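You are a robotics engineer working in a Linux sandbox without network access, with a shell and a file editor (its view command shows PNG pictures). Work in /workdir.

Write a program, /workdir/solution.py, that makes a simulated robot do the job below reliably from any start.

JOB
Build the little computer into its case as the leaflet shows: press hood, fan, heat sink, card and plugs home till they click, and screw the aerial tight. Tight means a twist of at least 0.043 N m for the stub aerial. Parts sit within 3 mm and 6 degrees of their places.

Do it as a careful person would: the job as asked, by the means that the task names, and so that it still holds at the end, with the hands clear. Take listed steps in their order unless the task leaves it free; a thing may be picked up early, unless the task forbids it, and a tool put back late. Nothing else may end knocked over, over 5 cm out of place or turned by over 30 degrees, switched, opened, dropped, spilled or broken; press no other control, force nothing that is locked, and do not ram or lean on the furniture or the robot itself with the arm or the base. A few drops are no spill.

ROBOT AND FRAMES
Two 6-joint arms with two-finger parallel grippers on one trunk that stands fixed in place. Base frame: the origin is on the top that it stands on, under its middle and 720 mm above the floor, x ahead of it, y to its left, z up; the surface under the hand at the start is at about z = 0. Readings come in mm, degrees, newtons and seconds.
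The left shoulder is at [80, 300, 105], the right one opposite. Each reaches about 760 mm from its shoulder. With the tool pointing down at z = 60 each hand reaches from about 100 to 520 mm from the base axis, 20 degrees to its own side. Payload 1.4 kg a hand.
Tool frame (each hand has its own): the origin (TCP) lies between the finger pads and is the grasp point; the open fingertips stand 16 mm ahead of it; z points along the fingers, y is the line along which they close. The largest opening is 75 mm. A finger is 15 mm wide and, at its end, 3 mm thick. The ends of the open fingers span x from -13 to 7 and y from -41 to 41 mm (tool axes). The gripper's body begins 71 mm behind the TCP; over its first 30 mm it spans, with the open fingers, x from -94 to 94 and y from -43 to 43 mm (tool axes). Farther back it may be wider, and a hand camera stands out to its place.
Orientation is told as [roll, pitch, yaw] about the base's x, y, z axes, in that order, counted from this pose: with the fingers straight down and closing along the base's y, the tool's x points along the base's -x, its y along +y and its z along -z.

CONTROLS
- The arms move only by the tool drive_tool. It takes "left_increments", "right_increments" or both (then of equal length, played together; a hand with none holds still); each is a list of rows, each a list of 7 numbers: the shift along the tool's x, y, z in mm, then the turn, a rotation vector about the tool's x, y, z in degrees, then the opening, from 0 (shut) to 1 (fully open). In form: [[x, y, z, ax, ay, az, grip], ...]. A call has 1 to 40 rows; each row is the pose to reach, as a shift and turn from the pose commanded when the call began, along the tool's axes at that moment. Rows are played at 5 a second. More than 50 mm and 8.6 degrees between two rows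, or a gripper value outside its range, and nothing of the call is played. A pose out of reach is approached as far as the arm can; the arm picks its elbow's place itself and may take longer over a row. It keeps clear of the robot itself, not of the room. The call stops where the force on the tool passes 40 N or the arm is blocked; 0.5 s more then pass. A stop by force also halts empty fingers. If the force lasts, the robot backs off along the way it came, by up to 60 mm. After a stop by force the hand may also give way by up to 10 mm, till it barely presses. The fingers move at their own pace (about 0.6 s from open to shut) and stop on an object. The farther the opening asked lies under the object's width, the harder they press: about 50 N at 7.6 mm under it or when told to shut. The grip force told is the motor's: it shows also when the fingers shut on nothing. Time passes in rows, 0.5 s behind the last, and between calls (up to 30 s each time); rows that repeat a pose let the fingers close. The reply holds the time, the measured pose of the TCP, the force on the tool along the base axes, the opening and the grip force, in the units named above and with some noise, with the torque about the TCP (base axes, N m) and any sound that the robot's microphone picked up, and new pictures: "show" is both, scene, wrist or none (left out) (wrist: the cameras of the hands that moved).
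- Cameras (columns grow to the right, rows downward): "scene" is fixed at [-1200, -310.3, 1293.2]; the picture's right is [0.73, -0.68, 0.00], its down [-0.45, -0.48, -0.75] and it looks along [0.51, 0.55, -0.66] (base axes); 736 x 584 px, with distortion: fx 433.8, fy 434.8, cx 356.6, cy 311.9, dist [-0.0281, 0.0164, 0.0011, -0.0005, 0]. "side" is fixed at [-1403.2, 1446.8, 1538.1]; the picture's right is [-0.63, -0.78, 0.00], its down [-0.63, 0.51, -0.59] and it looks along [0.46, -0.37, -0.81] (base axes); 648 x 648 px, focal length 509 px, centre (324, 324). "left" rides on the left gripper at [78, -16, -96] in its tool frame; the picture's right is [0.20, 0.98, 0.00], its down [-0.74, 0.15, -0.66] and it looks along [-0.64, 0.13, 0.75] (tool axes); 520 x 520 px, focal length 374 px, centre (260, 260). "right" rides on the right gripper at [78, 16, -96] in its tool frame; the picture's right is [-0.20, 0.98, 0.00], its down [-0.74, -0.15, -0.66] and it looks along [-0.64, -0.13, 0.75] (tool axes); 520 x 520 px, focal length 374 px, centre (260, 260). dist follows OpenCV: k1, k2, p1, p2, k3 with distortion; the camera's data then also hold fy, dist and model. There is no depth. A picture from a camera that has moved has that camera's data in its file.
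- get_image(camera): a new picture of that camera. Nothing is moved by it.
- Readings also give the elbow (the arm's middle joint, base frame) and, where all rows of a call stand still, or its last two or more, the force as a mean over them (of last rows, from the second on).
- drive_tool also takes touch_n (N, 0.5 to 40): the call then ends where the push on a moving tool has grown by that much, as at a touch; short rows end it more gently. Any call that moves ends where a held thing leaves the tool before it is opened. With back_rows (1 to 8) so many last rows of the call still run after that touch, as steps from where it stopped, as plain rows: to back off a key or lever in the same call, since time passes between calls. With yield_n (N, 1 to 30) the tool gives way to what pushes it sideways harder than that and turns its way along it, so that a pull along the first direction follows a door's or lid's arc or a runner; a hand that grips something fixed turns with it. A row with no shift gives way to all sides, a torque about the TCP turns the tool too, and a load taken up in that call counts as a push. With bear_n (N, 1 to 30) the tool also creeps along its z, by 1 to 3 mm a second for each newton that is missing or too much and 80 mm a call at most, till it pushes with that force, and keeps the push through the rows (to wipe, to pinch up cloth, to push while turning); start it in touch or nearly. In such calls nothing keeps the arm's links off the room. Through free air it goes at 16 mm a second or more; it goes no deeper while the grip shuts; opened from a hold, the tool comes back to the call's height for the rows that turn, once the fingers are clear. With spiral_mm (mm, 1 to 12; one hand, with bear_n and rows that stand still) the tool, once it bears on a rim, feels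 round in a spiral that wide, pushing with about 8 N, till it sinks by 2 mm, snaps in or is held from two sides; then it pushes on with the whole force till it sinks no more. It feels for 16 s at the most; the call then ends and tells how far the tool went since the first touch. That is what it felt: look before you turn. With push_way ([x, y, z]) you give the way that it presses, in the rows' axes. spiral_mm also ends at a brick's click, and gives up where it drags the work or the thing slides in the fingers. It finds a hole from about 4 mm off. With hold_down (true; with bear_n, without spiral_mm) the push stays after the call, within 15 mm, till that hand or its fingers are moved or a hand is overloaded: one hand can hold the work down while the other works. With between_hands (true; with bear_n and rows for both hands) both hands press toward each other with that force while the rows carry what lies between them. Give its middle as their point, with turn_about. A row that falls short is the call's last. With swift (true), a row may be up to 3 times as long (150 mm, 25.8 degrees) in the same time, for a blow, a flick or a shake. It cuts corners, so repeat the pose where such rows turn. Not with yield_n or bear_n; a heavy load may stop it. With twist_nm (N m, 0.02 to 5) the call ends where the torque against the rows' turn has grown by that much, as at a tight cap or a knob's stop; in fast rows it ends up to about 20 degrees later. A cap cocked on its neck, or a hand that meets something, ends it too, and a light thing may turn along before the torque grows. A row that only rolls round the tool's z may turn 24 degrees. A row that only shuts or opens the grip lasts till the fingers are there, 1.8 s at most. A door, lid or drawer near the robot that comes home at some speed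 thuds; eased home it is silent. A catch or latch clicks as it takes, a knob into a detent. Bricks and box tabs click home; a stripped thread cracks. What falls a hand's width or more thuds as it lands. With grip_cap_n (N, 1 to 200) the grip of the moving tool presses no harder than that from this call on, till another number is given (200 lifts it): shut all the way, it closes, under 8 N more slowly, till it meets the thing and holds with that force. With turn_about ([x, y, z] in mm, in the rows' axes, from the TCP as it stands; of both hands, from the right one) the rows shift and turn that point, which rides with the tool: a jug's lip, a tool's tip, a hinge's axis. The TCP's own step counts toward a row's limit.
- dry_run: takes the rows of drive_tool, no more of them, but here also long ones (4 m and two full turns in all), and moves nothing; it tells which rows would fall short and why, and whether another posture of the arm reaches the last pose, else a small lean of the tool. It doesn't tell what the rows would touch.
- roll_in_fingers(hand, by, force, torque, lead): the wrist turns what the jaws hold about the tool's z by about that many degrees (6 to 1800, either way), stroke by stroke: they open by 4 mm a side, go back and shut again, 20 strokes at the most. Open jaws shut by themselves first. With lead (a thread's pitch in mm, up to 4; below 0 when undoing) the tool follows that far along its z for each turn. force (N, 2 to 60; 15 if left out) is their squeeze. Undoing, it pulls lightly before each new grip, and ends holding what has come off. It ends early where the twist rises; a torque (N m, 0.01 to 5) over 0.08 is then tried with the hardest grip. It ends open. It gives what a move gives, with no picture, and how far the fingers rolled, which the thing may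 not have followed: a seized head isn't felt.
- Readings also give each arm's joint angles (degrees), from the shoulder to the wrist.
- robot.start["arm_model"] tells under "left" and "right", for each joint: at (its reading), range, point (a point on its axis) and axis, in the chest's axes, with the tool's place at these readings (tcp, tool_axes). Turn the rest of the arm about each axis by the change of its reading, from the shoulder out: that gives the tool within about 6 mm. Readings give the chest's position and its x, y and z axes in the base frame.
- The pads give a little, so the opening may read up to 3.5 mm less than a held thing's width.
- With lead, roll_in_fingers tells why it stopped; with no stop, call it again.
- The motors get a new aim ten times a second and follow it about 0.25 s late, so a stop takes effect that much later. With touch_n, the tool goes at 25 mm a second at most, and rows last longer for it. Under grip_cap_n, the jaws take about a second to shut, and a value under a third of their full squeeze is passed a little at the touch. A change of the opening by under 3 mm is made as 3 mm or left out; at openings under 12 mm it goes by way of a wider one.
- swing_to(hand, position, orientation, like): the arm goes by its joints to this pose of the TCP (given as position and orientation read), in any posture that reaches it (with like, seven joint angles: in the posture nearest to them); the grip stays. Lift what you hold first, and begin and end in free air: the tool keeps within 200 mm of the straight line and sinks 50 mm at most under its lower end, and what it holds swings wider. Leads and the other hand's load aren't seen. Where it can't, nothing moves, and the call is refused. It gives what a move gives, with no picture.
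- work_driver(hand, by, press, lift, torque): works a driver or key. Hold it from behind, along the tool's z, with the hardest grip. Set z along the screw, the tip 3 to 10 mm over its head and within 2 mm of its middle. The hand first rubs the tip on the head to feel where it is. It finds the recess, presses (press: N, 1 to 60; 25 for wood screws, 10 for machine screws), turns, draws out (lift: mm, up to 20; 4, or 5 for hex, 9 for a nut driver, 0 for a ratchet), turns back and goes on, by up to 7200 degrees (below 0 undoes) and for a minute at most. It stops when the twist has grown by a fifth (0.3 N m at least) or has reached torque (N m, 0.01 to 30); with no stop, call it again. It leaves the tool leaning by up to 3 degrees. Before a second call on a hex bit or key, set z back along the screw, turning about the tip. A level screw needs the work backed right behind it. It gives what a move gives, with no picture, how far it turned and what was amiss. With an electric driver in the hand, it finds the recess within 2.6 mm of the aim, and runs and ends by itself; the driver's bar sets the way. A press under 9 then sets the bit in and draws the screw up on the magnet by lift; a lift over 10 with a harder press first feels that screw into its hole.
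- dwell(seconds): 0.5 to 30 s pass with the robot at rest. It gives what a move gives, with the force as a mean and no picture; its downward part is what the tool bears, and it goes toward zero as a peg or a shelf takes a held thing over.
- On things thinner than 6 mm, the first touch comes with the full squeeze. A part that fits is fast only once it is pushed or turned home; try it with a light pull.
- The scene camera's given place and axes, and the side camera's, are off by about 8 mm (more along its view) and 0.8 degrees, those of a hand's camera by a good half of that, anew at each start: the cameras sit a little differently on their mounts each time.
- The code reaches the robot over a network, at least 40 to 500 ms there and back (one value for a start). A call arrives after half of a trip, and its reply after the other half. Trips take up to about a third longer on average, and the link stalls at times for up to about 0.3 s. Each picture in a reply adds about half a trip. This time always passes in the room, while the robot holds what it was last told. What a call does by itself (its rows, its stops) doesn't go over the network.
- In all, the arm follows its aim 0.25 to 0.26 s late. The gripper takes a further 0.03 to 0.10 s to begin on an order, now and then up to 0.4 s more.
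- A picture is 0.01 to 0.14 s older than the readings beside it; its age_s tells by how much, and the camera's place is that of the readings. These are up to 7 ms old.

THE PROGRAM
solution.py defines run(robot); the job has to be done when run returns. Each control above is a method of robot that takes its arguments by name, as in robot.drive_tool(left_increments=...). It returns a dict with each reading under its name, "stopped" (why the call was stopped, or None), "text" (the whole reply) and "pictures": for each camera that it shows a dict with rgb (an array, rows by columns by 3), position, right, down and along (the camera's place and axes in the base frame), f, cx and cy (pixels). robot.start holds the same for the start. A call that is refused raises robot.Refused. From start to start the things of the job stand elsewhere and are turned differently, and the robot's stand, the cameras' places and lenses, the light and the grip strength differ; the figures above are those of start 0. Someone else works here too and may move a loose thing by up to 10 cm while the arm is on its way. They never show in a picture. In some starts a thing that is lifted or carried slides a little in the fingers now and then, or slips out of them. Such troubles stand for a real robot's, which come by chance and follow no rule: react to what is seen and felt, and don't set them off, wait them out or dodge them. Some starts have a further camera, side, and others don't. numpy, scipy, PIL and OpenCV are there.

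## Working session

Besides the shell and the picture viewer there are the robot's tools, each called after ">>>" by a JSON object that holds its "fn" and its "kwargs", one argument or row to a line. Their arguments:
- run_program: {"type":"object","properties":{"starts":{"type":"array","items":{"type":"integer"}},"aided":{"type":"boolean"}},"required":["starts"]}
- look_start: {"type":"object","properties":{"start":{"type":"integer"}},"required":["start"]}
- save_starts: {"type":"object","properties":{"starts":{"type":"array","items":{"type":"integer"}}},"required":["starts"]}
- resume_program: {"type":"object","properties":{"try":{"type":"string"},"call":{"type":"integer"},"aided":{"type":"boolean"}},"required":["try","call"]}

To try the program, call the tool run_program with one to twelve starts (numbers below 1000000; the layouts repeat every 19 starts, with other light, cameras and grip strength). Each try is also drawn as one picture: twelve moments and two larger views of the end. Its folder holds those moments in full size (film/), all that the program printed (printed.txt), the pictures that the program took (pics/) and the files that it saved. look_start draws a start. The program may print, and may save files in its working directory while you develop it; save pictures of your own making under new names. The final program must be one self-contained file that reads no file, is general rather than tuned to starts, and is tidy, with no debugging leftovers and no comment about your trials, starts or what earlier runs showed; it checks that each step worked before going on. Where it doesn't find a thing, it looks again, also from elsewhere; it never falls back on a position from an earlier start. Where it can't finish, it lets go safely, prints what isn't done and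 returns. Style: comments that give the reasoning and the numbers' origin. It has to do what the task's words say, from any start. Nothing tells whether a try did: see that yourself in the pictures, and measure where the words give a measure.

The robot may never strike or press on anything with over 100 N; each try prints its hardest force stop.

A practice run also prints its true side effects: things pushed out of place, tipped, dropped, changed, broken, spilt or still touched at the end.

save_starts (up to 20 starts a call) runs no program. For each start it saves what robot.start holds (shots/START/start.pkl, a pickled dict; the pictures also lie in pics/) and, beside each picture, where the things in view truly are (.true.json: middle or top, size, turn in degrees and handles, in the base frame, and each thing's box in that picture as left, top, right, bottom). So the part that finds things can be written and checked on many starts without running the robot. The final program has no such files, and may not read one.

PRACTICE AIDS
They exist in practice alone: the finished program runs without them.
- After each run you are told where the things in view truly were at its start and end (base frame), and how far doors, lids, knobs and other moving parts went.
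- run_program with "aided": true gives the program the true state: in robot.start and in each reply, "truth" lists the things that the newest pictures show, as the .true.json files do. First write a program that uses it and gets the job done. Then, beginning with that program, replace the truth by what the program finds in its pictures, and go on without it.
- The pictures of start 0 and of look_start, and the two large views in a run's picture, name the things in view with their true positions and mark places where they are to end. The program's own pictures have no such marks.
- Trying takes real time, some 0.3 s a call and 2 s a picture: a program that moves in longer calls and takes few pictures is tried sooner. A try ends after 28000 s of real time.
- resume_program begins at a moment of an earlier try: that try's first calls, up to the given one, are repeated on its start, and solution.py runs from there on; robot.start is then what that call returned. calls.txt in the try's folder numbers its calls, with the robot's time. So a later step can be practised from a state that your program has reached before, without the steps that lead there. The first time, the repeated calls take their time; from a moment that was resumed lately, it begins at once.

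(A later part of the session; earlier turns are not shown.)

>>> {"fn": "run_program", "kwargs": {
  "starts": [1064,1065,1066,1067,1068,1069,1070,1071,1072,1073,1074,1075]
}}

```text
start 1064: the program ran to its end; ended at 755 s after 540 calls; force stops 0; side effects: none; picture: runs/051_start1064/film.png
truly, at the start (base frame, mm): case base middle [347.0, 18.0, 12.0], turned -91.0 degrees; computer board middle [77.0, 140.0, 9.0], turned 129.0 degrees; heat sink middle [415.0, 247.0, 9.0], turned -121.0 degrees; servo card middle [214.0, 29.0, 13.0], turned 20.0 degrees; case hood middle [297.0, 203.0, 22.0], turned 93.0 degrees; cooling fan middle [159.0, -54.0, 8.0], turned -70.0 degrees; stub aerial middle [311.0, -218.0, 58.0], turned -99.0 degrees; trackball receiver middle [272.0, -209.0, 37.0], turned -99.0 degrees; memory stick middle [281.0, -154.0, 41.0], turned -99.0 degrees; wrist rest middle [307.0, 430.0, 12.0], turned 0.0 degrees; plug holder middle [296.0, -185.0, 11.0], turned -99.0 degrees; small dish middle [232.0, 345.0, 11.0], turned -90.0 degrees; trackball ball middle [221.0, -330.0, 25.0], turned 10.0 degrees; small dish middle [221.0, -330.0, 11.0], turned -92.0 degrees; leaflet middle [533.0, -109.0, 118.0], turned -90.0 degrees; key cap middle [347.0, 520.0, 8.0], turned -90.0 degrees
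truly, at the end (base frame, mm): case base middle [346.0, 18.0, 12.0], turned -91.0 degrees; computer board middle [346.0, 17.0, 25.0], turned -90.0 degrees; heat sink middle [338.0, 36.0, 27.0], turned 90.0 degrees; case hood middle [346.0, 18.0, 32.0], turned -91.0 degrees; cooling fan middle [339.0, 36.0, 56.0], turned -91.0 degrees; trackball receiver middle [346.0, -5.0, 45.0], turned -91.0 degrees; memory stick middle [329.0, -5.0, 49.0], turned -90.0 degrees; trackball ball middle [221.0, -330.0, 25.0], turned 10.0 degrees; small dish middle [232.0, 345.0, 11.0], turned -90.0 degrees; small dish middle [221.0, -330.0, 11.0], turned -92.0 degrees; wrist rest middle [307.0, 430.0, 12.0], turned 0.0 degrees; plug holder middle [297.0, -184.0, 11.0], turned -99.0 degrees; key cap middle [347.0, 520.0, 8.0], turned -90.0 degrees; switch board middle [222.0, 545.0, 7.0], turned -90.0 degrees; key switch middle [287.0, 590.0, 11.0], turned -90.0 degrees; key cap middle [347.0, 585.0, 8.0], turned -90.0 degrees
Done: all parts are in, and the aerial is tight.

start 1065: the program ran to its end; ended at 661 s after 567 calls; force stops 0; side effects: none; picture: runs/051_start1065/film.png
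truly, at the start (base frame, mm): case base middle [288.0, -62.0, 12.0], turned -103.0 degrees; computer board middle [90.0, 26.0, 9.0], turned -87.0 degrees; heat sink middle [249.0, 114.0, 9.0], turned 117.0 degrees; servo card middle [148.0, -135.0, 13.0], turned 64.0 degrees; case hood middle [355.0, 101.0, 22.0], turned 152.0 degrees; cooling fan middle [166.0, -46.0, 8.0], turned -168.0 degrees; stub aerial middle [243.0, -259.0, 58.0], turned -104.0 degrees; trackball receiver middle [204.0, -248.0, 37.0], turned -104.0 degrees; memory stick middle [218.0, -193.0, 41.0], turned -104.0 degrees; trackball ball middle [354.0, -361.0, 25.0], turned 16.0 degrees; small dish middle [354.0, -361.0, 11.0], turned -86.0 degrees; wrist rest middle [307.0, 380.0, 12.0], turned 0.0 degrees; small dish middle [232.0, 295.0, 11.0], turned -90.0 degrees; plug holder middle [231.0, -225.0, 11.0], turned -104.0 degrees; resin ball middle [427.0, 535.0, 33.0], turned -90.0 degrees; key cap middle [347.0, 535.0, 8.0], turned -90.0 degrees
truly, at the end (base frame, mm): case base middle [289.0, -62.0, 12.0], turned -103.0 degrees; computer board middle [289.0, -62.0, 25.0], turned -103.0 degrees; heat sink middle [285.0, -43.0, 27.0], turned -13.0 degrees; servo card middle [310.0, -53.0, 31.0], turned 77.0 degrees; case hood middle [289.0, -62.0, 32.0], turned -103.0 degrees; cooling fan middle [285.0, -42.0, 56.0], turned 167.0 degrees; stub aerial middle [300.0, -91.0, 71.0], turned -72.0 degrees; trackball receiver middle [284.0, -83.0, 45.0], turned 77.0 degrees; memory stick middle [267.0, -80.0, 49.0], turned 77.0 degrees; wrist rest middle [307.0, 380.0, 12.0], turned 0.0 degrees; small dish middle [232.0, 295.0, 11.0], turned -90.0 degrees; trackball ball middle [354.0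, -361.0, 25.0], turned 16.0 degrees; small dish middle [354.0, -361.0, 11.0], turned -86.0 degrees; plug holder middle [231.0, -225.0, 11.0], turned -105.0 degrees; key switch middle [287.0, 485.0, 11.0], turned -90.0 degrees; key cap middle [347.0, 470.0, 8.0], turned -90.0 degrees
Done: all parts are in, and the aerial is tight.

start 1066: the program ran to its end; ended at 586 s after 549 calls; force stops 0; side effects: none; picture: runs/051_start1066/film.png
truly, at the start (base frame, mm): case base middle [305.0, 17.0, 12.0], turned -1.0 degrees; computer board middle [170.0, 184.0, 9.0], turned -71.0 degrees; heat sink middle [117.0, 58.0, 9.0], turned -34.0 degrees; servo card middle [350.0, -176.0, 13.0], turned 155.0 degrees; case hood middle [450.0, 308.0, 22.0], turned 88.0 degrees; cooling fan middle [216.0, -222.0, 8.0], turned -62.0 degrees; stub aerial middle [255.0, -139.0, 58.0], turned -85.0 degrees; trackball receiver middle [215.0, -141.0, 37.0], turned -85.0 degrees; memory stick middle [210.0, -85.0, 41.0], turned -85.0 degrees; trackball ball middle [347.0, -312.0, 25.0], turned -2.0 degrees; small dish middle [347.0, -312.0, 11.0], turned -104.0 degrees; small dish middle [232.0, 395.0, 11.0], turned -90.0 degrees; wrist rest middle [307.0, 480.0, 12.0], turned 0.0 degrees; plug holder middle [233.0, -111.0, 11.0], turned -85.0 degrees; key cap middle [347.0, 570.0, 8.0], turned -90.0 degrees; leaflet middle [589.0, 7.0, 118.0], turned -96.0 degrees
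truly, at the end (base frame, mm): case base middle [305.0, 17.0, 12.0], turned -1.0 degrees; computer board middle [305.0, 17.0, 25.0], turned -1.0 degrees; servo card middle [291.0, 36.0, 31.0], turned 179.0 degrees; case hood middle [305.0, 17.0, 32.0], turned -1.0 degrees; cooling fan middle [286.0, 9.0, 56.0], turned 89.0 degrees; stub aerial middle [331.0, 35.0, 71.0], turned -151.0 degrees; trackball receiver middle [327.0, 17.0, 45.0], turned -1.0 degrees; memory stick middle [327.0, 0.0, 49.0], turned 179.0 degrees; small dish middle [232.0, 395.0, 11.0], turned -90.0 degrees; trackball ball middle [347.0, -312.0, 25.0], turned -2.0 degrees; small dish middle [347.0, -312.0, 11.0], turned -104.0 degrees; wrist rest middle [307.0, 480.0, 12.0], turned 0.0 degrees; key cap middle [347.0, 570.0, 8.0], turned -90.0 degrees; plug holder middle [233.0, -113.0, 11.0], turned -85.0 degrees; switch board middle [222.0, 595.0, 7.0], turned -90.0 degrees; key cap middle [347.0, 635.0, 8.0], turned -90.0 degrees
Done: all parts are in, and the aerial is tight.

start 1067: the program ran to its end; ended at 829 s after 627 calls; force stops 0; side effects: none; picture: runs/051_start1067/film.png
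truly, at the start (base frame, mm): case base middle [328.0, -59.0, 12.0], turned 72.0 degrees; computer board middle [212.0, 98.0, 9.0], turned 114.0 degrees; heat sink middle [133.0, -240.0, 9.0], turned 24.0 degrees; servo card middle [255.0, -199.0, 13.0], turned -174.0 degrees; case hood middle [377.0, 143.0, 22.0], turned -61.0 degrees; cooling fan middle [182.0, -151.0, 8.0], turned -61.0 degrees; stub aerial middle [321.0, -328.0, 58.0], turned -86.0 degrees; trackball receiver middle [281.0, -329.0, 37.0], turned -86.0 degrees; memory stick middle [277.0, -273.0, 41.0], turned -86.0 degrees; wrist rest middle [307.0, 330.0, 12.0], turned 0.0 degrees; plug holder middle [299.0, -300.0, 11.0], turned -86.0 degrees; key cap middle [347.0, 420.0, 8.0], turned -90.0 degrees; trackball ball middle [331.0, -426.0, 25.0], turned 39.0 degrees; small dish middle [331.0, -426.0, 11.0], turned -63.0 degrees; leaflet middle [552.0, -179.0, 118.0], turned -87.0 degrees; small dish middle [232.0, 245.0, 11.0], turned -90.0 degrees
truly, at the end (base frame, mm): case base middle [328.0, -59.0, 12.0], turned 72.0 degrees; computer board middle [327.0, -60.0, 25.0], turned 72.0 degrees; heat sink middle [329.0, -79.0, 27.0], turned 162.0 degrees; servo card middle [305.0, -67.0, 31.0], turned -107.0 degrees; case hood middle [328.0, -59.0, 32.0], turned 72.0 degrees; cooling fan middle [330.0, -79.0, 56.0], turned -108.0 degrees; stub aerial middle [318.0, -29.0, 71.0], turned -48.0 degrees; trackball receiver middle [334.0, -39.0, 45.0], turned 72.0 degrees; memory stick middle [350.0, -44.0, 49.0], turned 72.0 degrees; wrist rest middle [307.0, 330.0, 12.0], turned 0.0 degrees; plug holder middle [298.0, -299.0, 11.0], turned -86.0 degrees; trackball ball middle [331.0,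 -426.0, 25.0], turned 39.0 degrees; key switch middle [287.0, 435.0, 11.0], turned -90.0 degrees; switch board middle [222.0, 445.0, 7.0], turned -90.0 degrees; small dish middle [331.0, -426.0, 11.0], turned -63.0 degrees; key cap middle [347.0, 420.0, 8.0], turned -90.0 degrees
Done: all parts are in, and the aerial is tight.

start 1068: the program ran to its end; ended at 705 s after 528 calls; force stops 0; side effects: none; picture: runs/051_start1068/film.png
truly, at the start (base frame, mm): case base middle [152.0, -57.0, 12.0], turned 107.0 degrees; computer board middle [205.0, 189.0, 9.0], turned 73.0 degrees; heat sink middle [318.0, 150.0, 9.0], turned -54.0 degrees; servo card middle [314.0, 73.0, 13.0], turned 52.0 degrees; case hood middle [390.0, 264.0, 22.0], turned 69.0 degrees; cooling fan middle [335.0, -31.0, 8.0], turned 18.0 degrees; stub aerial middle [325.0, -169.0, 58.0], turned -96.0 degrees; trackball receiver middle [285.0, -162.0, 37.0], turned -96.0 degrees; memory stick middle [291.0, -107.0, 41.0], turned -96.0 degrees; trackball ball middle [337.0, -336.0, 25.0], turned -6.0 degrees; small dish middle [337.0, -336.0, 11.0], turned -108.0 degrees; wrist rest middle [307.0, 380.0, 12.0], turned 0.0 degrees; small dish middle [232.0, 295.0, 11.0], turned -90.0 degrees; key cap middle [347.0, 470.0, 8.0], turned -90.0 degrees; leaflet middle [548.0, -141.0, 118.0], turned -79.0 degrees; plug holder middle [308.0, -137.0, 11.0], turned -96.0 degrees
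truly, at the end (base frame, mm): case base middle [152.0, -57.0, 12.0], turned 107.0 degrees; computer board middle [153.0, -57.0, 25.0], turned 107.0 degrees; heat sink middle [165.0, -72.0, 27.0], turned -73.0 degrees; servo card middle [138.0, -76.0, 31.0], turned -74.0 degrees; case hood middle [152.0, -57.0, 32.0], turned 107.0 degrees; cooling fan middle [165.0, -72.0, 56.0], turned -163.0 degrees; stub aerial middle [128.0, -38.0, 71.0], turned 167.0 degrees; trackball receiver middle [146.0, -36.0, 45.0], turned -73.0 degrees; memory stick middle [162.0, -31.0, 49.0], turned -73.0 degrees; trackball ball middle [337.0, -336.0, 25.0], turned -6.0 degrees; wrist rest middle [307.0, 380.0, 12.0], turned 0.0 degrees; small dish middle [232.0, 295.0, 11.0], turned -90.0 degrees; small dish middle [337.0, -336.0, 11.0], turned -108.0 degrees; key cap middle [347.0, 470.0, 8.0], turned -90.0 degrees; switch board middle [222.0, 495.0, 7.0], turned -90.0 degrees; key cap middle [347.0, 535.0, 8.0], turned -90.0 degrees
Done: all parts are in, and the aerial is tight.

start 1069: the program ran to its end; ended at 622 s after 516 calls; force stops 0; side effects: none; picture: runs/051_start1069/film.png
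truly, at the start (base frame, mm): case base middle [301.0, -321.0, 12.0], turned 83.0 degrees; computer board middle [354.0, -171.0, 9.0], turned 49.0 degrees; heat sink middle [132.0, -152.0, 9.0], turned 59.0 degrees; servo card middle [144.0, -402.0, 13.0], turned 165.0 degrees; case hood middle [444.0, -30.0, 22.0], turned 84.0 degrees; cooling fan middle [203.0, -253.0, 8.0], turned 54.0 degrees; stub aerial middle [207.0, -561.0, 58.0], turned -76.0 degrees; trackball receiver middle [168.0, -568.0, 37.0], turned -76.0 degrees; memory stick middle [154.0, -514.0, 41.0], turned -76.0 degrees; resin ball middle [427.0, 235.0, 33.0], turned -90.0 degrees; ball rest middle [427.0, 235.0, 6.0], turned -90.0 degrees; key cap middle [347.0, 235.0, 8.0], turned -90.0 degrees; trackball base middle [311.0, 380.0, 36.0], turned -90.0 degrees; key switch middle [287.0, 240.0, 11.0], turned -90.0 degrees; leaflet middle [549.0, -361.0, 118.0], turned -88.0 degrees; key cap middle [347.0, 170.0, 8.0], turned -90.0 degrees
truly, at the end (base frame, mm): case base middle [301.0, -321.0, 12.0], turned 83.0 degrees; computer board middle [301.0, -320.0, 25.0], turned 83.0 degrees; heat sink middle [306.0, -339.0, 27.0], turned -97.0 degrees; servo card middle [280.0, -332.0, 31.0], turned -98.0 degrees; case hood middle [301.0, -321.0, 32.0], turned 83.0 degrees; cooling fan middle [307.0, -340.0, 56.0], turned 83.0 degrees; stub aerial middle [286.0, -292.0, 71.0], turned 82.0 degrees; trackball receiver middle [303.0, -298.0, 45.0], turned -98.0 degrees; memory stick middle [320.0, -300.0, 49.0], turned -97.0 degrees; trackball base middle [311.0, 380.0, 36.0], turned -90.0 degrees; key switch middle [287.0, 240.0, 11.0], turned -90.0 degrees; key cap middle [347.0, 235.0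, 8.0], turned -90.0 degrees; wheel sensor middle [285.0, 525.0, 27.0], turned -90.0 degrees; switch board middle [222.0, 195.0, 7.0], turned -90.0 degrees; key switch middle [287.0, 185.0, 11.0], turned -90.0 degrees; resin ball middle [427.0, 235.0, 33.0], turned -90.0 degrees
Done: all parts are in, and the aerial is tight.

start 1070: the program ran to its end; ended at 1018 s after 749 calls; force stops 1, the hardest at 40 N; side effects: none; picture: runs/051_start1070/film.png
truly, at the start (base frame, mm): case base middle [288.0, 92.0, 12.0], turned 6.0 degrees; computer board middle [195.0, 214.0, 9.0], turned 19.0 degrees; heat sink middle [150.0, 33.0, 9.0], turned 28.0 degrees; servo card middle [319.0, -56.0, 13.0], turned -3.0 degrees; case hood middle [366.0, 329.0, 22.0], turned -88.0 degrees; cooling fan middle [102.0, -128.0, 8.0], turned 94.0 degrees; stub aerial middle [275.0, -198.0, 58.0], turned -102.0 degrees; trackball receiver middle [236.0, -188.0, 37.0], turned -102.0 degrees; memory stick middle [248.0, -133.0, 41.0], turned -102.0 degrees; trackball ball middle [392.0, -305.0, 25.0], turned 26.0 degrees; small dish middle [392.0, -305.0, 11.0], turned -76.0 degrees; wrist rest middle [307.0, 430.0, 12.0], turned 0.0 degrees; small dish middle [232.0, 345.0, 11.0], turned -90.0 degrees; plug holder middle [261.0, -165.0, 11.0], turned -102.0 degrees; key cap middle [347.0, 520.0, 8.0], turned -90.0 degrees; leaflet middle [548.0, 52.0, 118.0], turned -90.0 degrees
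truly, at the end (base frame, mm): case base middle [288.0, 92.0, 12.0], turned 6.0 degrees; computer board middle [287.0, 91.0, 25.0], turned 5.0 degrees; heat sink middle [270.0, 82.0, 27.0], turned 95.0 degrees; case hood middle [288.0, 92.0, 32.0], turned 6.0 degrees; cooling fan middle [270.0, 82.0, 56.0], turned 95.0 degrees; stub aerial middle [311.0, 112.0, 71.0], turned -144.0 degrees; trackball receiver middle [309.0, 94.0, 45.0], turned 6.0 degrees; memory stick middle [311.0, 77.0, 49.0], turned 7.0 degrees; small dish middle [232.0, 345.0, 11.0], turned -90.0 degrees; wrist rest middle [307.0, 430.0, 12.0], turned 0.0 degrees; trackball ball middle [392.0, -305.0, 25.0], turned 26.0 degrees; small dish middle [392.0, -305.0, 11.0], turned -76.0 degrees; plug holder middle [261.0, -165.0, 11.0], turned -102.0 degrees; key cap middle [347.0, 520.0, 8.0], turned -90.0 degrees; switch board middle [222.0, 545.0, 7.0], turned -90.0 degrees; key cap middle [347.0, 585.0, 8.0], turned -90.0 degrees
Trouble with the receiver: the fingers do not get round the receiver.
Done: all parts are in, and the aerial is tight.

start 1071: the program ran to its end; ended at 759 s after 747 calls; force stops 0; side effects: none; picture: runs/051_start1071/film.png
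truly, at the start (base frame, mm): case base middle [276.0, 92.0, 12.0], turned -173.0 degrees; computer board middle [81.0, 111.0, 9.0], turned -52.0 degrees; heat sink middle [408.0, 99.0, 9.0], turned 108.0 degrees; servo card middle [169.0, -56.0, 13.0], turned -117.0 degrees; case hood middle [337.0, 233.0, 22.0], turned 11.0 degrees; cooling fan middle [403.0, -216.0, 8.0], turned -134.0 degrees; stub aerial middle [357.0, -109.0, 58.0], turned -109.0 degrees; trackball receiver middle [320.0, -94.0, 37.0], turned -109.0 degrees; memory stick middle [338.0, -41.0, 41.0], turned -109.0 degrees; trackball ball middle [245.0, -212.0, 25.0], turned 8.0 degrees; small dish middle [245.0, -212.0, 11.0], turned -94.0 degrees; small dish middle [232.0, 395.0, 11.0], turned -90.0 degrees; wrist rest middle [307.0, 480.0, 12.0], turned 0.0 degrees; plug holder middle [348.0, -74.0, 11.0], turned -109.0 degrees; key cap middle [347.0, 570.0, 8.0], turned -90.0 degrees; leaflet middle [578.0, 38.0, 118.0], turned -87.0 degrees
truly, at the end (base frame, mm): case base middle [276.0, 92.0, 12.0], turned -173.0 degrees; computer board middle [276.0, 92.0, 25.0], turned -173.0 degrees; heat sink middle [293.0, 103.0, 27.0], turned -173.0 degrees; servo card middle [292.0, 75.0, 31.0], turned 8.0 degrees; case hood middle [276.0, 92.0, 32.0], turned -173.0 degrees; cooling fan middle [293.0, 102.0, 56.0], turned -83.0 degrees; stub aerial middle [252.0, 71.0, 71.0], turned -113.0 degrees; trackball receiver middle [254.0, 90.0, 45.0], turned -173.0 degrees; memory stick middle [252.0, 106.0, 49.0], turned -174.0 degrees; small dish middle [232.0, 395.0, 11.0], turned -90.0 degrees; trackball ball middle [245.0, -212.0, 25.0], turned 8.0 degrees; wrist rest middle [307.0, 480.0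, 12.0], turned 0.0 degrees; small dish middle [245.0, -212.0, 11.0], turned -94.0 degrees; key switch middle [287.0, 585.0, 11.0], turned -90.0 degrees; key cap middle [347.0, 570.0, 8.0], turned -90.0 degrees; switch board middle [222.0, 595.0, 7.0], turned -90.0 degrees
Trouble with the hood: the hood is not where it was.
Done: all parts are in, and the aerial is tight.

start 1072: the program ran to its end; ended at 794 s after 679 calls; force stops 0; side effects: none; picture: runs/051_start1072/film.png
truly, at the start (base frame, mm): case base middle [187.0, 14.0, 12.0], turned 170.0 degrees; computer board middle [244.0, 172.0, 9.0], turned -34.0 degrees; heat sink middle [367.0, 91.0, 9.0], turned 94.0 degrees; servo card middle [147.0, 115.0, 13.0], turned -137.0 degrees; case hood middle [299.0, 313.0, 22.0], turned 98.0 degrees; cooling fan middle [109.0, -188.0, 8.0], turned 17.0 degrees; stub aerial middle [243.0, -160.0, 58.0], turned -62.0 degrees; trackball receiver middle [207.0, -177.0, 37.0], turned -62.0 degrees; memory stick middle [181.0, -127.0, 41.0], turned -62.0 degrees; leaflet middle [523.0, 136.0, 118.0], turned -92.0 degrees; trackball ball middle [178.0, -291.0, 25.0], turned -11.0 degrees; small dish middle [178.0, -291.0, 11.0], turned -113.0 degrees; wrist rest middle [257.0, 480.0, 12.0], turned 0.0 degrees; plug holder middle [212.0, -143.0, 11.0], turned -62.0 degrees; key cap middle [297.0, 570.0, 8.0], turned -90.0 degrees; key switch middle [237.0, 585.0, 11.0], turned -90.0 degrees
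truly, at the end (base frame, mm): case base middle [187.0, 14.0, 12.0], turned 170.0 degrees; computer board middle [187.0, 14.0, 25.0], turned 170.0 degrees; heat sink middle [206.0, 18.0, 27.0], turned 170.0 degrees; servo card middle [197.0, -7.0, 31.0], turned 170.0 degrees; case hood middle [187.0, 14.0, 32.0], turned 170.0 degrees; cooling fan middle [206.0, 18.0, 56.0], turned 79.0 degrees; stub aerial middle [158.0, 0.0, 71.0], turned -41.0 degrees; trackball receiver middle [165.0, 17.0, 45.0], turned -10.0 degrees; memory stick middle [168.0, 34.0, 49.0], turned -10.0 degrees; trackball ball middle [178.0, -291.0, 25.0], turned -11.0 degrees; small dish middle [182.0, 395.0, 11.0], turned -90.0 degrees; small dish middle [178.0, -291.0, 11.0], turned -113.0 degrees; wrist rest middle [257.0, 480.0, 12.0], turned 0.0 degrees; key cap middle [297.0, 570.0, 8.0], turned -90.0 degrees; plug holder middle [212.0, -143.0, 11.0], turned -63.0 degrees; key switch middle [237.0, 585.0, 11.0], turned -90.0 degrees
Trouble with the fan: the right arm would fall short.
Done: all parts are in, and the aerial is tight.

start 1073: the program ran to its end; ended at 652 s after 624 calls; force stops 0; side effects: none; picture: runs/051_start1073/film.png
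truly, at the start (base frame, mm): case base middle [180.0, 9.0, 12.0], turned -42.0 degrees; computer board middle [172.0, 179.0, 9.0], turned 79.0 degrees; heat sink middle [52.0, 65.0, 9.0], turned 24.0 degrees; servo card middle [252.0, -247.0, 13.0], turned -63.0 degrees; case hood middle [296.0, 217.0, 22.0], turned -4.0 degrees; cooling fan middle [20.0, -105.0, 8.0], turned 93.0 degrees; stub aerial middle [247.0, -190.0, 58.0], turned -82.0 degrees; trackball receiver middle [207.0, -193.0, 37.0], turned -82.0 degrees; memory stick middle [199.0, -138.0, 41.0], turned -82.0 degrees; leaflet middle [481.0, -100.0, 118.0], turned -90.0 degrees; wrist rest middle [257.0, 430.0, 12.0], turned 0.0 degrees; trackball ball middle [194.0, -348.0, 25.0], turned 26.0 degrees; small dish middle [194.0, -348.0, 11.0], turned -76.0 degrees; small dish middle [182.0, 345.0, 11.0], turned -90.0 degrees; plug holder middle [223.0, -163.0, 11.0], turned -82.0 degrees; key cap middle [297.0, 520.0, 8.0], turned -90.0 degrees
truly, at the end (base frame, mm): case base middle [180.0, 9.0, 12.0], turned -42.0 degrees; computer board middle [181.0, 9.0, 25.0], turned -42.0 degrees; case hood middle [180.0, 9.0, 32.0], turned -42.0 degrees; cooling fan middle [162.0, 15.0, 56.0], turned 138.0 degrees; stub aerial middle [212.0, 6.0, 71.0], turned -42.0 degrees; trackball receiver middle [197.0, -5.0, 45.0], turned 135.0 degrees; memory stick middle [186.0, -18.0, 49.0], turned -43.0 degrees; trackball ball middle [194.0, -348.0, 25.0], turned 26.0 degrees; small dish middle [194.0, -348.0, 11.0], turned -76.0 degrees; wrist rest middle [257.0, 430.0, 12.0], turned 0.0 degrees; small dish middle [182.0, 345.0, 11.0], turned -90.0 degrees; key cap middle [297.0, 520.0, 8.0], turned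 -90.0 degrees; plug holder middle [222.0, -166.0, 11.0], turned -82.0 degrees; switch board middle [172.0, 545.0, 7.0], turned -90.0 degrees; key cap middle [297.0, 585.0, 8.0], turned -90.0 degrees; resin ball middle [377.0, 585.0, 33.0], turned -90.0 degrees
Done: all parts are in, and the aerial is tight.

start 1074: the program ran to its end; ended at 620 s after 662 calls; force stops 0; side effects: none; picture: runs/051_start1074/film.png
truly, at the start (base frame, mm): case base middle [251.0, 11.0, 12.0], turned 171.0 degrees; computer board middle [115.0, 165.0, 9.0], turned -136.0 degrees; heat sink middle [280.0, 165.0, 9.0], turned 5.0 degrees; servo card middle [165.0, -252.0, 13.0], turned 34.0 degrees; case hood middle [419.0, 186.0, 22.0], turned 85.0 degrees; cooling fan middle [192.0, -137.0, 8.0], turned 138.0 degrees; stub aerial middle [321.0, -173.0, 58.0], turned -85.0 degrees; trackball receiver middle [281.0, -175.0, 37.0], turned -85.0 degrees; memory stick middle [276.0, -119.0, 41.0], turned -85.0 degrees; trackball ball middle [283.0, -307.0, 25.0], turned -19.0 degrees; wrist rest middle [307.0, 380.0, 12.0], turned 0.0 degrees; small dish middle [283.0, -307.0, 11.0], turned -121.0 degrees; small dish middle [232.0, 295.0, 11.0], turned -90.0 degrees; key cap middle [347.0, 470.0, 8.0], turned -90.0 degrees; plug holder middle [298.0, -145.0, 11.0], turned -85.0 degrees; leaflet middle [552.0, -109.0, 118.0], turned -94.0 degrees
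truly, at the end (base frame, mm): case base middle [251.0, 11.0, 12.0], turned 171.0 degrees; computer board middle [251.0, 11.0, 25.0], turned 171.0 degrees; heat sink middle [270.0, 16.0, 27.0], turned 82.0 degrees; servo card middle [262.0, -10.0, 31.0], turned -8.0 degrees; case hood middle [251.0, 11.0, 32.0], turned 171.0 degrees; cooling fan middle [270.0, 16.0, 56.0], turned 81.0 degrees; trackball receiver middle [229.0, 14.0, 45.0], turned -10.0 degrees; memory stick middle [232.0, 31.0, 49.0], turned -9.0 degrees; trackball ball middle [283.0, -307.0, 25.0], turned -19.0 degrees; wrist rest middle [307.0, 380.0, 12.0], turned 0.0 degrees; small dish middle [232.0, 295.0, 11.0], turned -90.0 degrees; small dish middle [283.0, -307.0, 11.0], turned -121.0 degrees; key switch middle [287.0, 485.0, 11.0], turned -90.0 degrees; key cap middle [347.0, 470.0, 8.0], turned -90.0 degrees; switch board middle [222.0, 495.0, 7.0], turned -90.0 degrees; key switch middle [287.0, 540.0, 11.0], turned -90.0 degrees
Trouble with the card: the right arm would fall short.
Trouble with the stick: the fingers do not get round the stick.
Done: all parts are in, and the aerial is tight.

start 1075: the program ran to its end; ended at 738 s after 614 calls; force stops 0; side effects: none; picture: runs/051_start1075/film.png
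truly, at the start (base frame, mm): case base middle [335.0, -60.0, 12.0], turned -104.0 degrees; computer board middle [201.0, 185.0, 9.0], turned 132.0 degrees; heat sink middle [343.0, -186.0, 9.0], turned -29.0 degrees; servo card middle [188.0, 16.0, 13.0], turned -5.0 degrees; case hood middle [433.0, 284.0, 22.0], turned 34.0 degrees; cooling fan middle [218.0, -334.0, 8.0], turned -129.0 degrees; stub aerial middle [187.0, -178.0, 58.0], turned -111.0 degrees; trackball receiver middle [151.0, -161.0, 37.0], turned -111.0 degrees; memory stick middle [171.0, -109.0, 41.0], turned -111.0 degrees; trackball ball middle [384.0, -302.0, 25.0], turned 27.0 degrees; small dish middle [384.0, -302.0, 11.0], turned -75.0 degrees; wrist rest middle [307.0, 380.0, 12.0], turned 0.0 degrees; small dish middle [232.0, 295.0, 11.0], turned -90.0 degrees; key cap middle [347.0, 470.0, 8.0], turned -90.0 degrees; resin ball middle [427.0, 535.0, 33.0], turned -90.0 degrees; ball rest middle [427.0, 535.0, 6.0], turned -90.0 degrees
truly, at the end (base frame, mm): case base middle [335.0, -60.0, 12.0], turned -104.0 degrees; computer board middle [335.0, -61.0, 25.0], turned -104.0 degrees; heat sink middle [331.0, -41.0, 27.0], turned -14.0 degrees; case hood middle [335.0, -60.0, 32.0], turned -104.0 degrees; cooling fan middle [332.0, -41.0, 56.0], turned -104.0 degrees; stub aerial middle [346.0, -90.0, 71.0], turned 107.0 degrees; trackball receiver middle [330.0, -82.0, 45.0], turned -104.0 degrees; memory stick middle [313.0, -78.0, 49.0], turned -104.0 degrees; wrist rest middle [307.0, 380.0, 12.0], turned 0.0 degrees; small dish middle [232.0, 295.0, 11.0], turned -90.0 degrees; trackball ball middle [384.0, -302.0, 25.0], turned 27.0 degrees; small dish middle [384.0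, -302.0, 11.0], turned -75.0 degrees; key cap middle [347.0, 470.0, 8.0], turned -90.0 degrees; switch board middle [222.0, 495.0, 7.0], turned -90.0 degrees; key cap middle [347.0, 535.0, 8.0], turned -90.0 degrees; plug holder middle [180.0, -140.0, 11.0], turned -112.0 degrees
Trouble with the heat sink: the heat sink is not where it was.
Done: all parts are in, and the aerial is tight.
```

```bash
cd /workdir; python dev/visits.py /tmp/a.png 051_start1064:346,18 051_start1066:305,17 051_start1070:288,92 051_start1073:180,9 051_start1074:251,11 051_start1075:335,-60; grep -v 'drive_tool$\|dry_run$' runs/051_start1070/calls.txt; cat runs/051_start1070/printed.txt; ls runs/051_start1070/film; cat runs/051_start1070/pics/$(ls runs/051_start1070/pics | grep json | tail -1)
```

```text
624 866.9 s swing_to
628 870.4 s swing_to
742 1009.3 s swing_to
743 1010.4 s swing_to
Trouble with the receiver: the fingers do not get round the receiver.
Done: all parts are in, and the aerial is tight.
00_0s.png
01_41s.png
02_81s.png
03_130s.png
04_179s.png
05_248s.png
06_342s.png
07_470s.png
08_610s.png
09_757s.png
10_887s.png
11_1018s.png
{"position": [305.8, -29.9, 168.3], "right": [-0.9948, 0.0827, 0.0598], "down": [0.0917, 0.4683, 0.8788], "along": [0.0447, 0.8798, -0.4734], "f": 373.7, "cx": 260.0, "cy": 260.0, "age_s": 0.027}
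```

View /tmp/a.png

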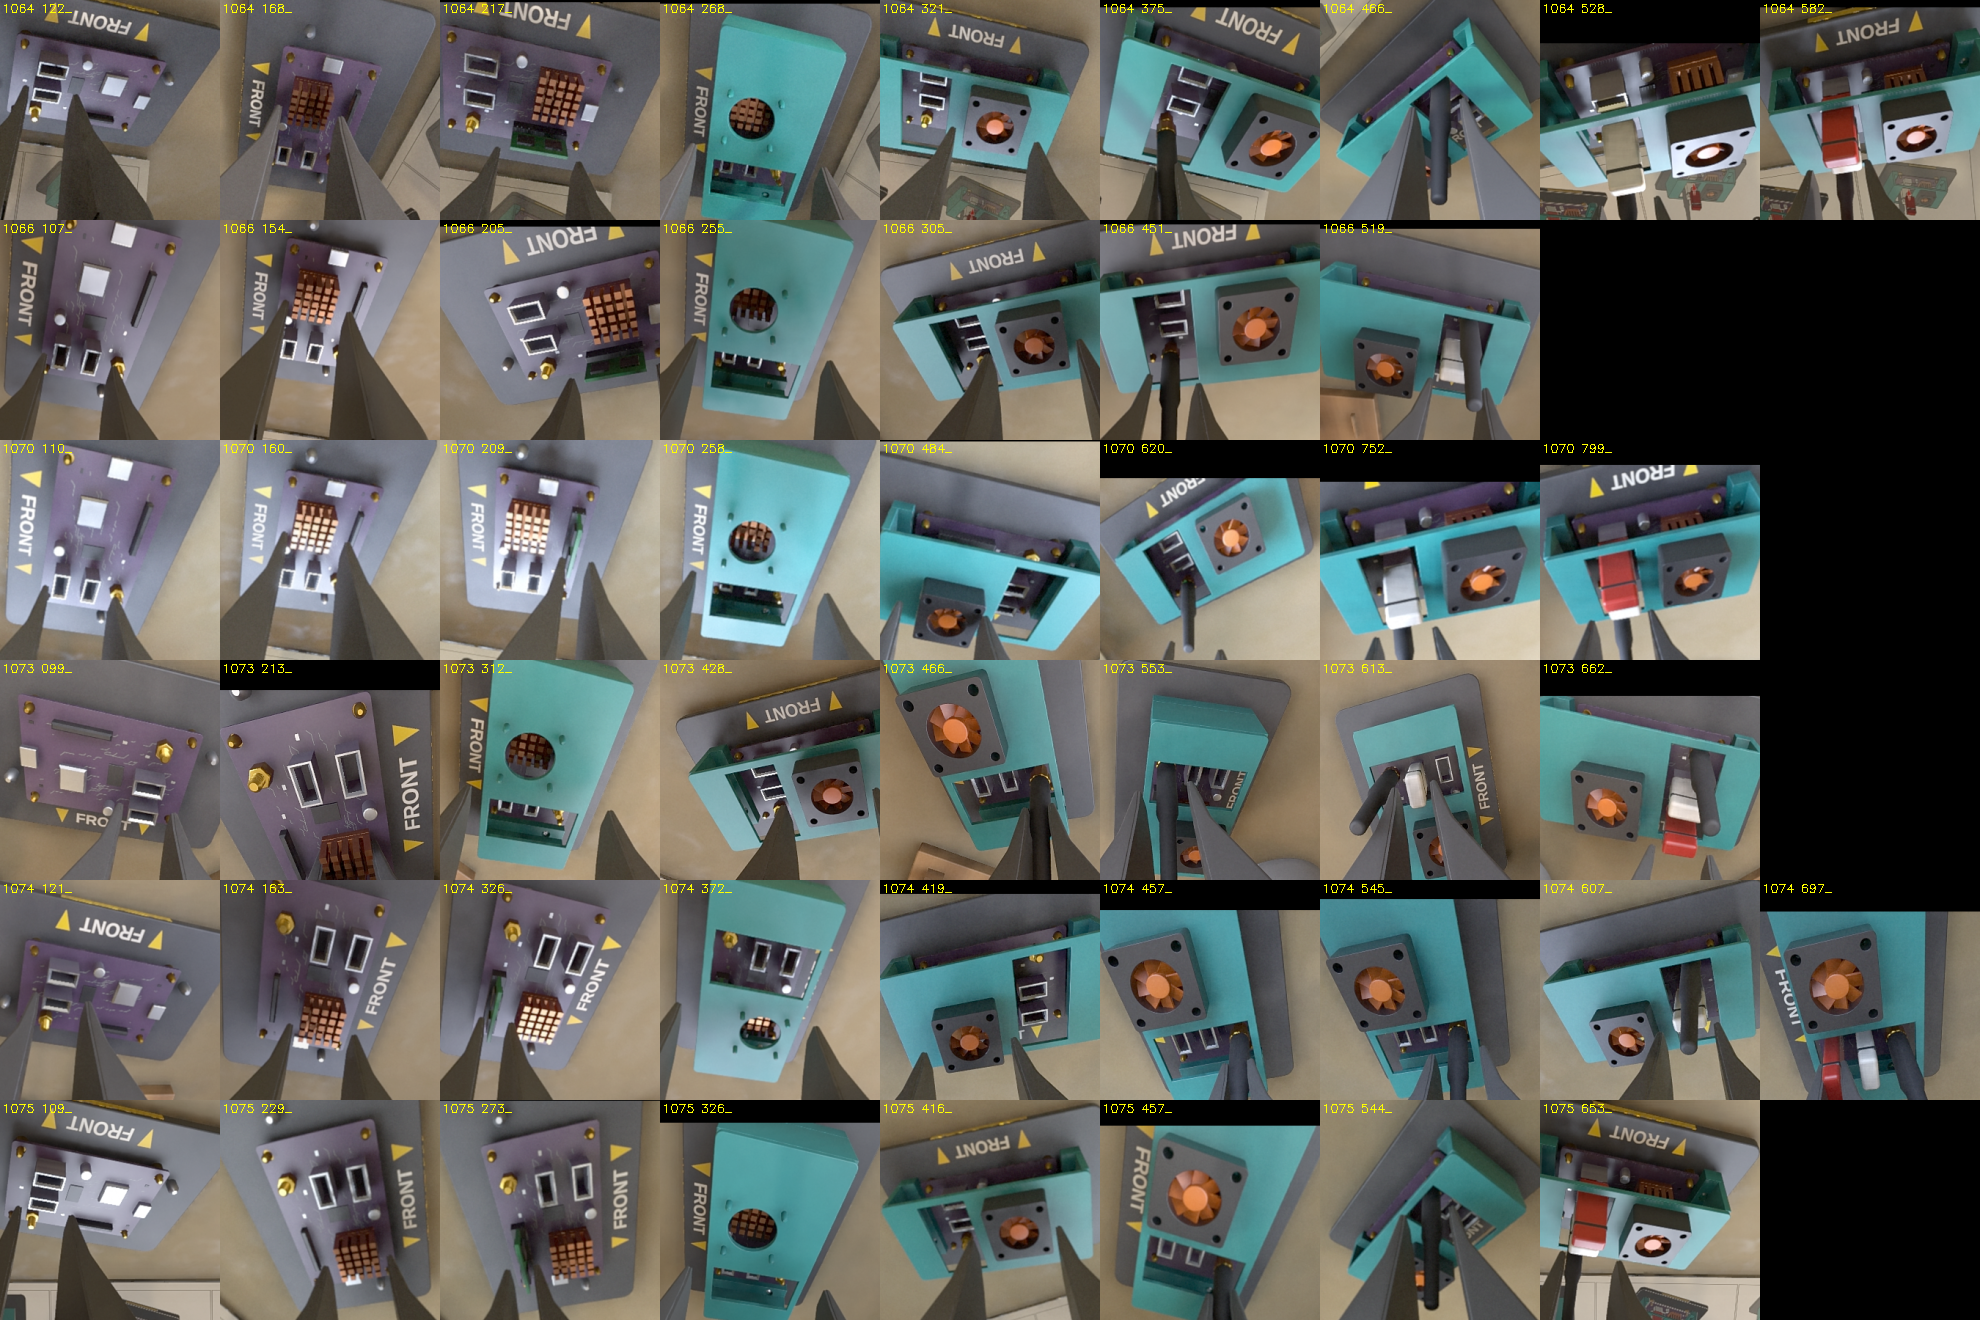

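```bash
cd /workdir; cmp solution.py dev/final_051.py && echo same; wc solution.py; ls runs | tail -15; cat dev/visits.py; cat runs/051_start1073/printed.txt; ls runs/051_start1073
```

```text
same
  2285  15717 123683 solution.py
050_start1029
050_start1042
050_start1048
051_start1064
051_start1065
051_start1066
051_start1067
051_start1068
051_start1069
051_start1070
051_start1071
051_start1072
051_start1073
051_start1074
051_start1075
"""python visits.py out.png RUN:x,y ... : the last picture of each visit to the base, cropped round it"""
import sys,glob,json,numpy as np,cv2
rows=[]
for a in sys.argv[2:]:
    run,xy=a.split(':'); b=np.array([*map(float,xy.split(',')),30.])
    groups=[];on=False
    for f in sorted(glob.glob(f'/workdir/runs/{run}/pics/*.json'),key=lambda f:int(f.split('/')[-1].split('_')[0])):
        if 'scene' in f or 'side' in f: continue
        c=json.load(open(f)); d=b-np.array(c['position']); z=d@c['along']
        u,v=(c['cx']+c['f']*d@c['right']/z,c['cy']+c['f']*d@c['down']/z) if z>0 else (-1,-1)
        ok=np.linalg.norm(d)<230 and 150<u<370 and 90<v<400
        if ok:
            if not on: groups.append([])
            groups[-1].append((f,u,v))
        on=ok
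    groups=[g for g in groups if len(g)>3]
    tiles=[]
    for g in groups[:9]:
        f,u,v=g[-1]; im=cv2.imread(f.replace('.json','.png'))
        im=cv2.copyMakeBorder(im,150,150,150,150,0); im=im[int(v):int(v)+300,int(u):int(u)+300]
        im=cv2.resize((255*(im/255.)**0.7).astype('uint8'),(220,220),interpolation=cv2.INTER_AREA)
        cv2.putText(im,run[9:]+' '+f.split('/')[-1][:4],(2,12),0,0.4,(0,255,255)); tiles.append(im)
    tiles+=[np.zeros((220,220,3),'uint8')]*(9-len(tiles)); rows.append(np.hstack(tiles))
cv2.imwrite(sys.argv[1],np.vstack(rows))
Done: all parts are in, and the aerial is tight.
calls.txt
film
film.png
pics
printed.txt
solution.py
```

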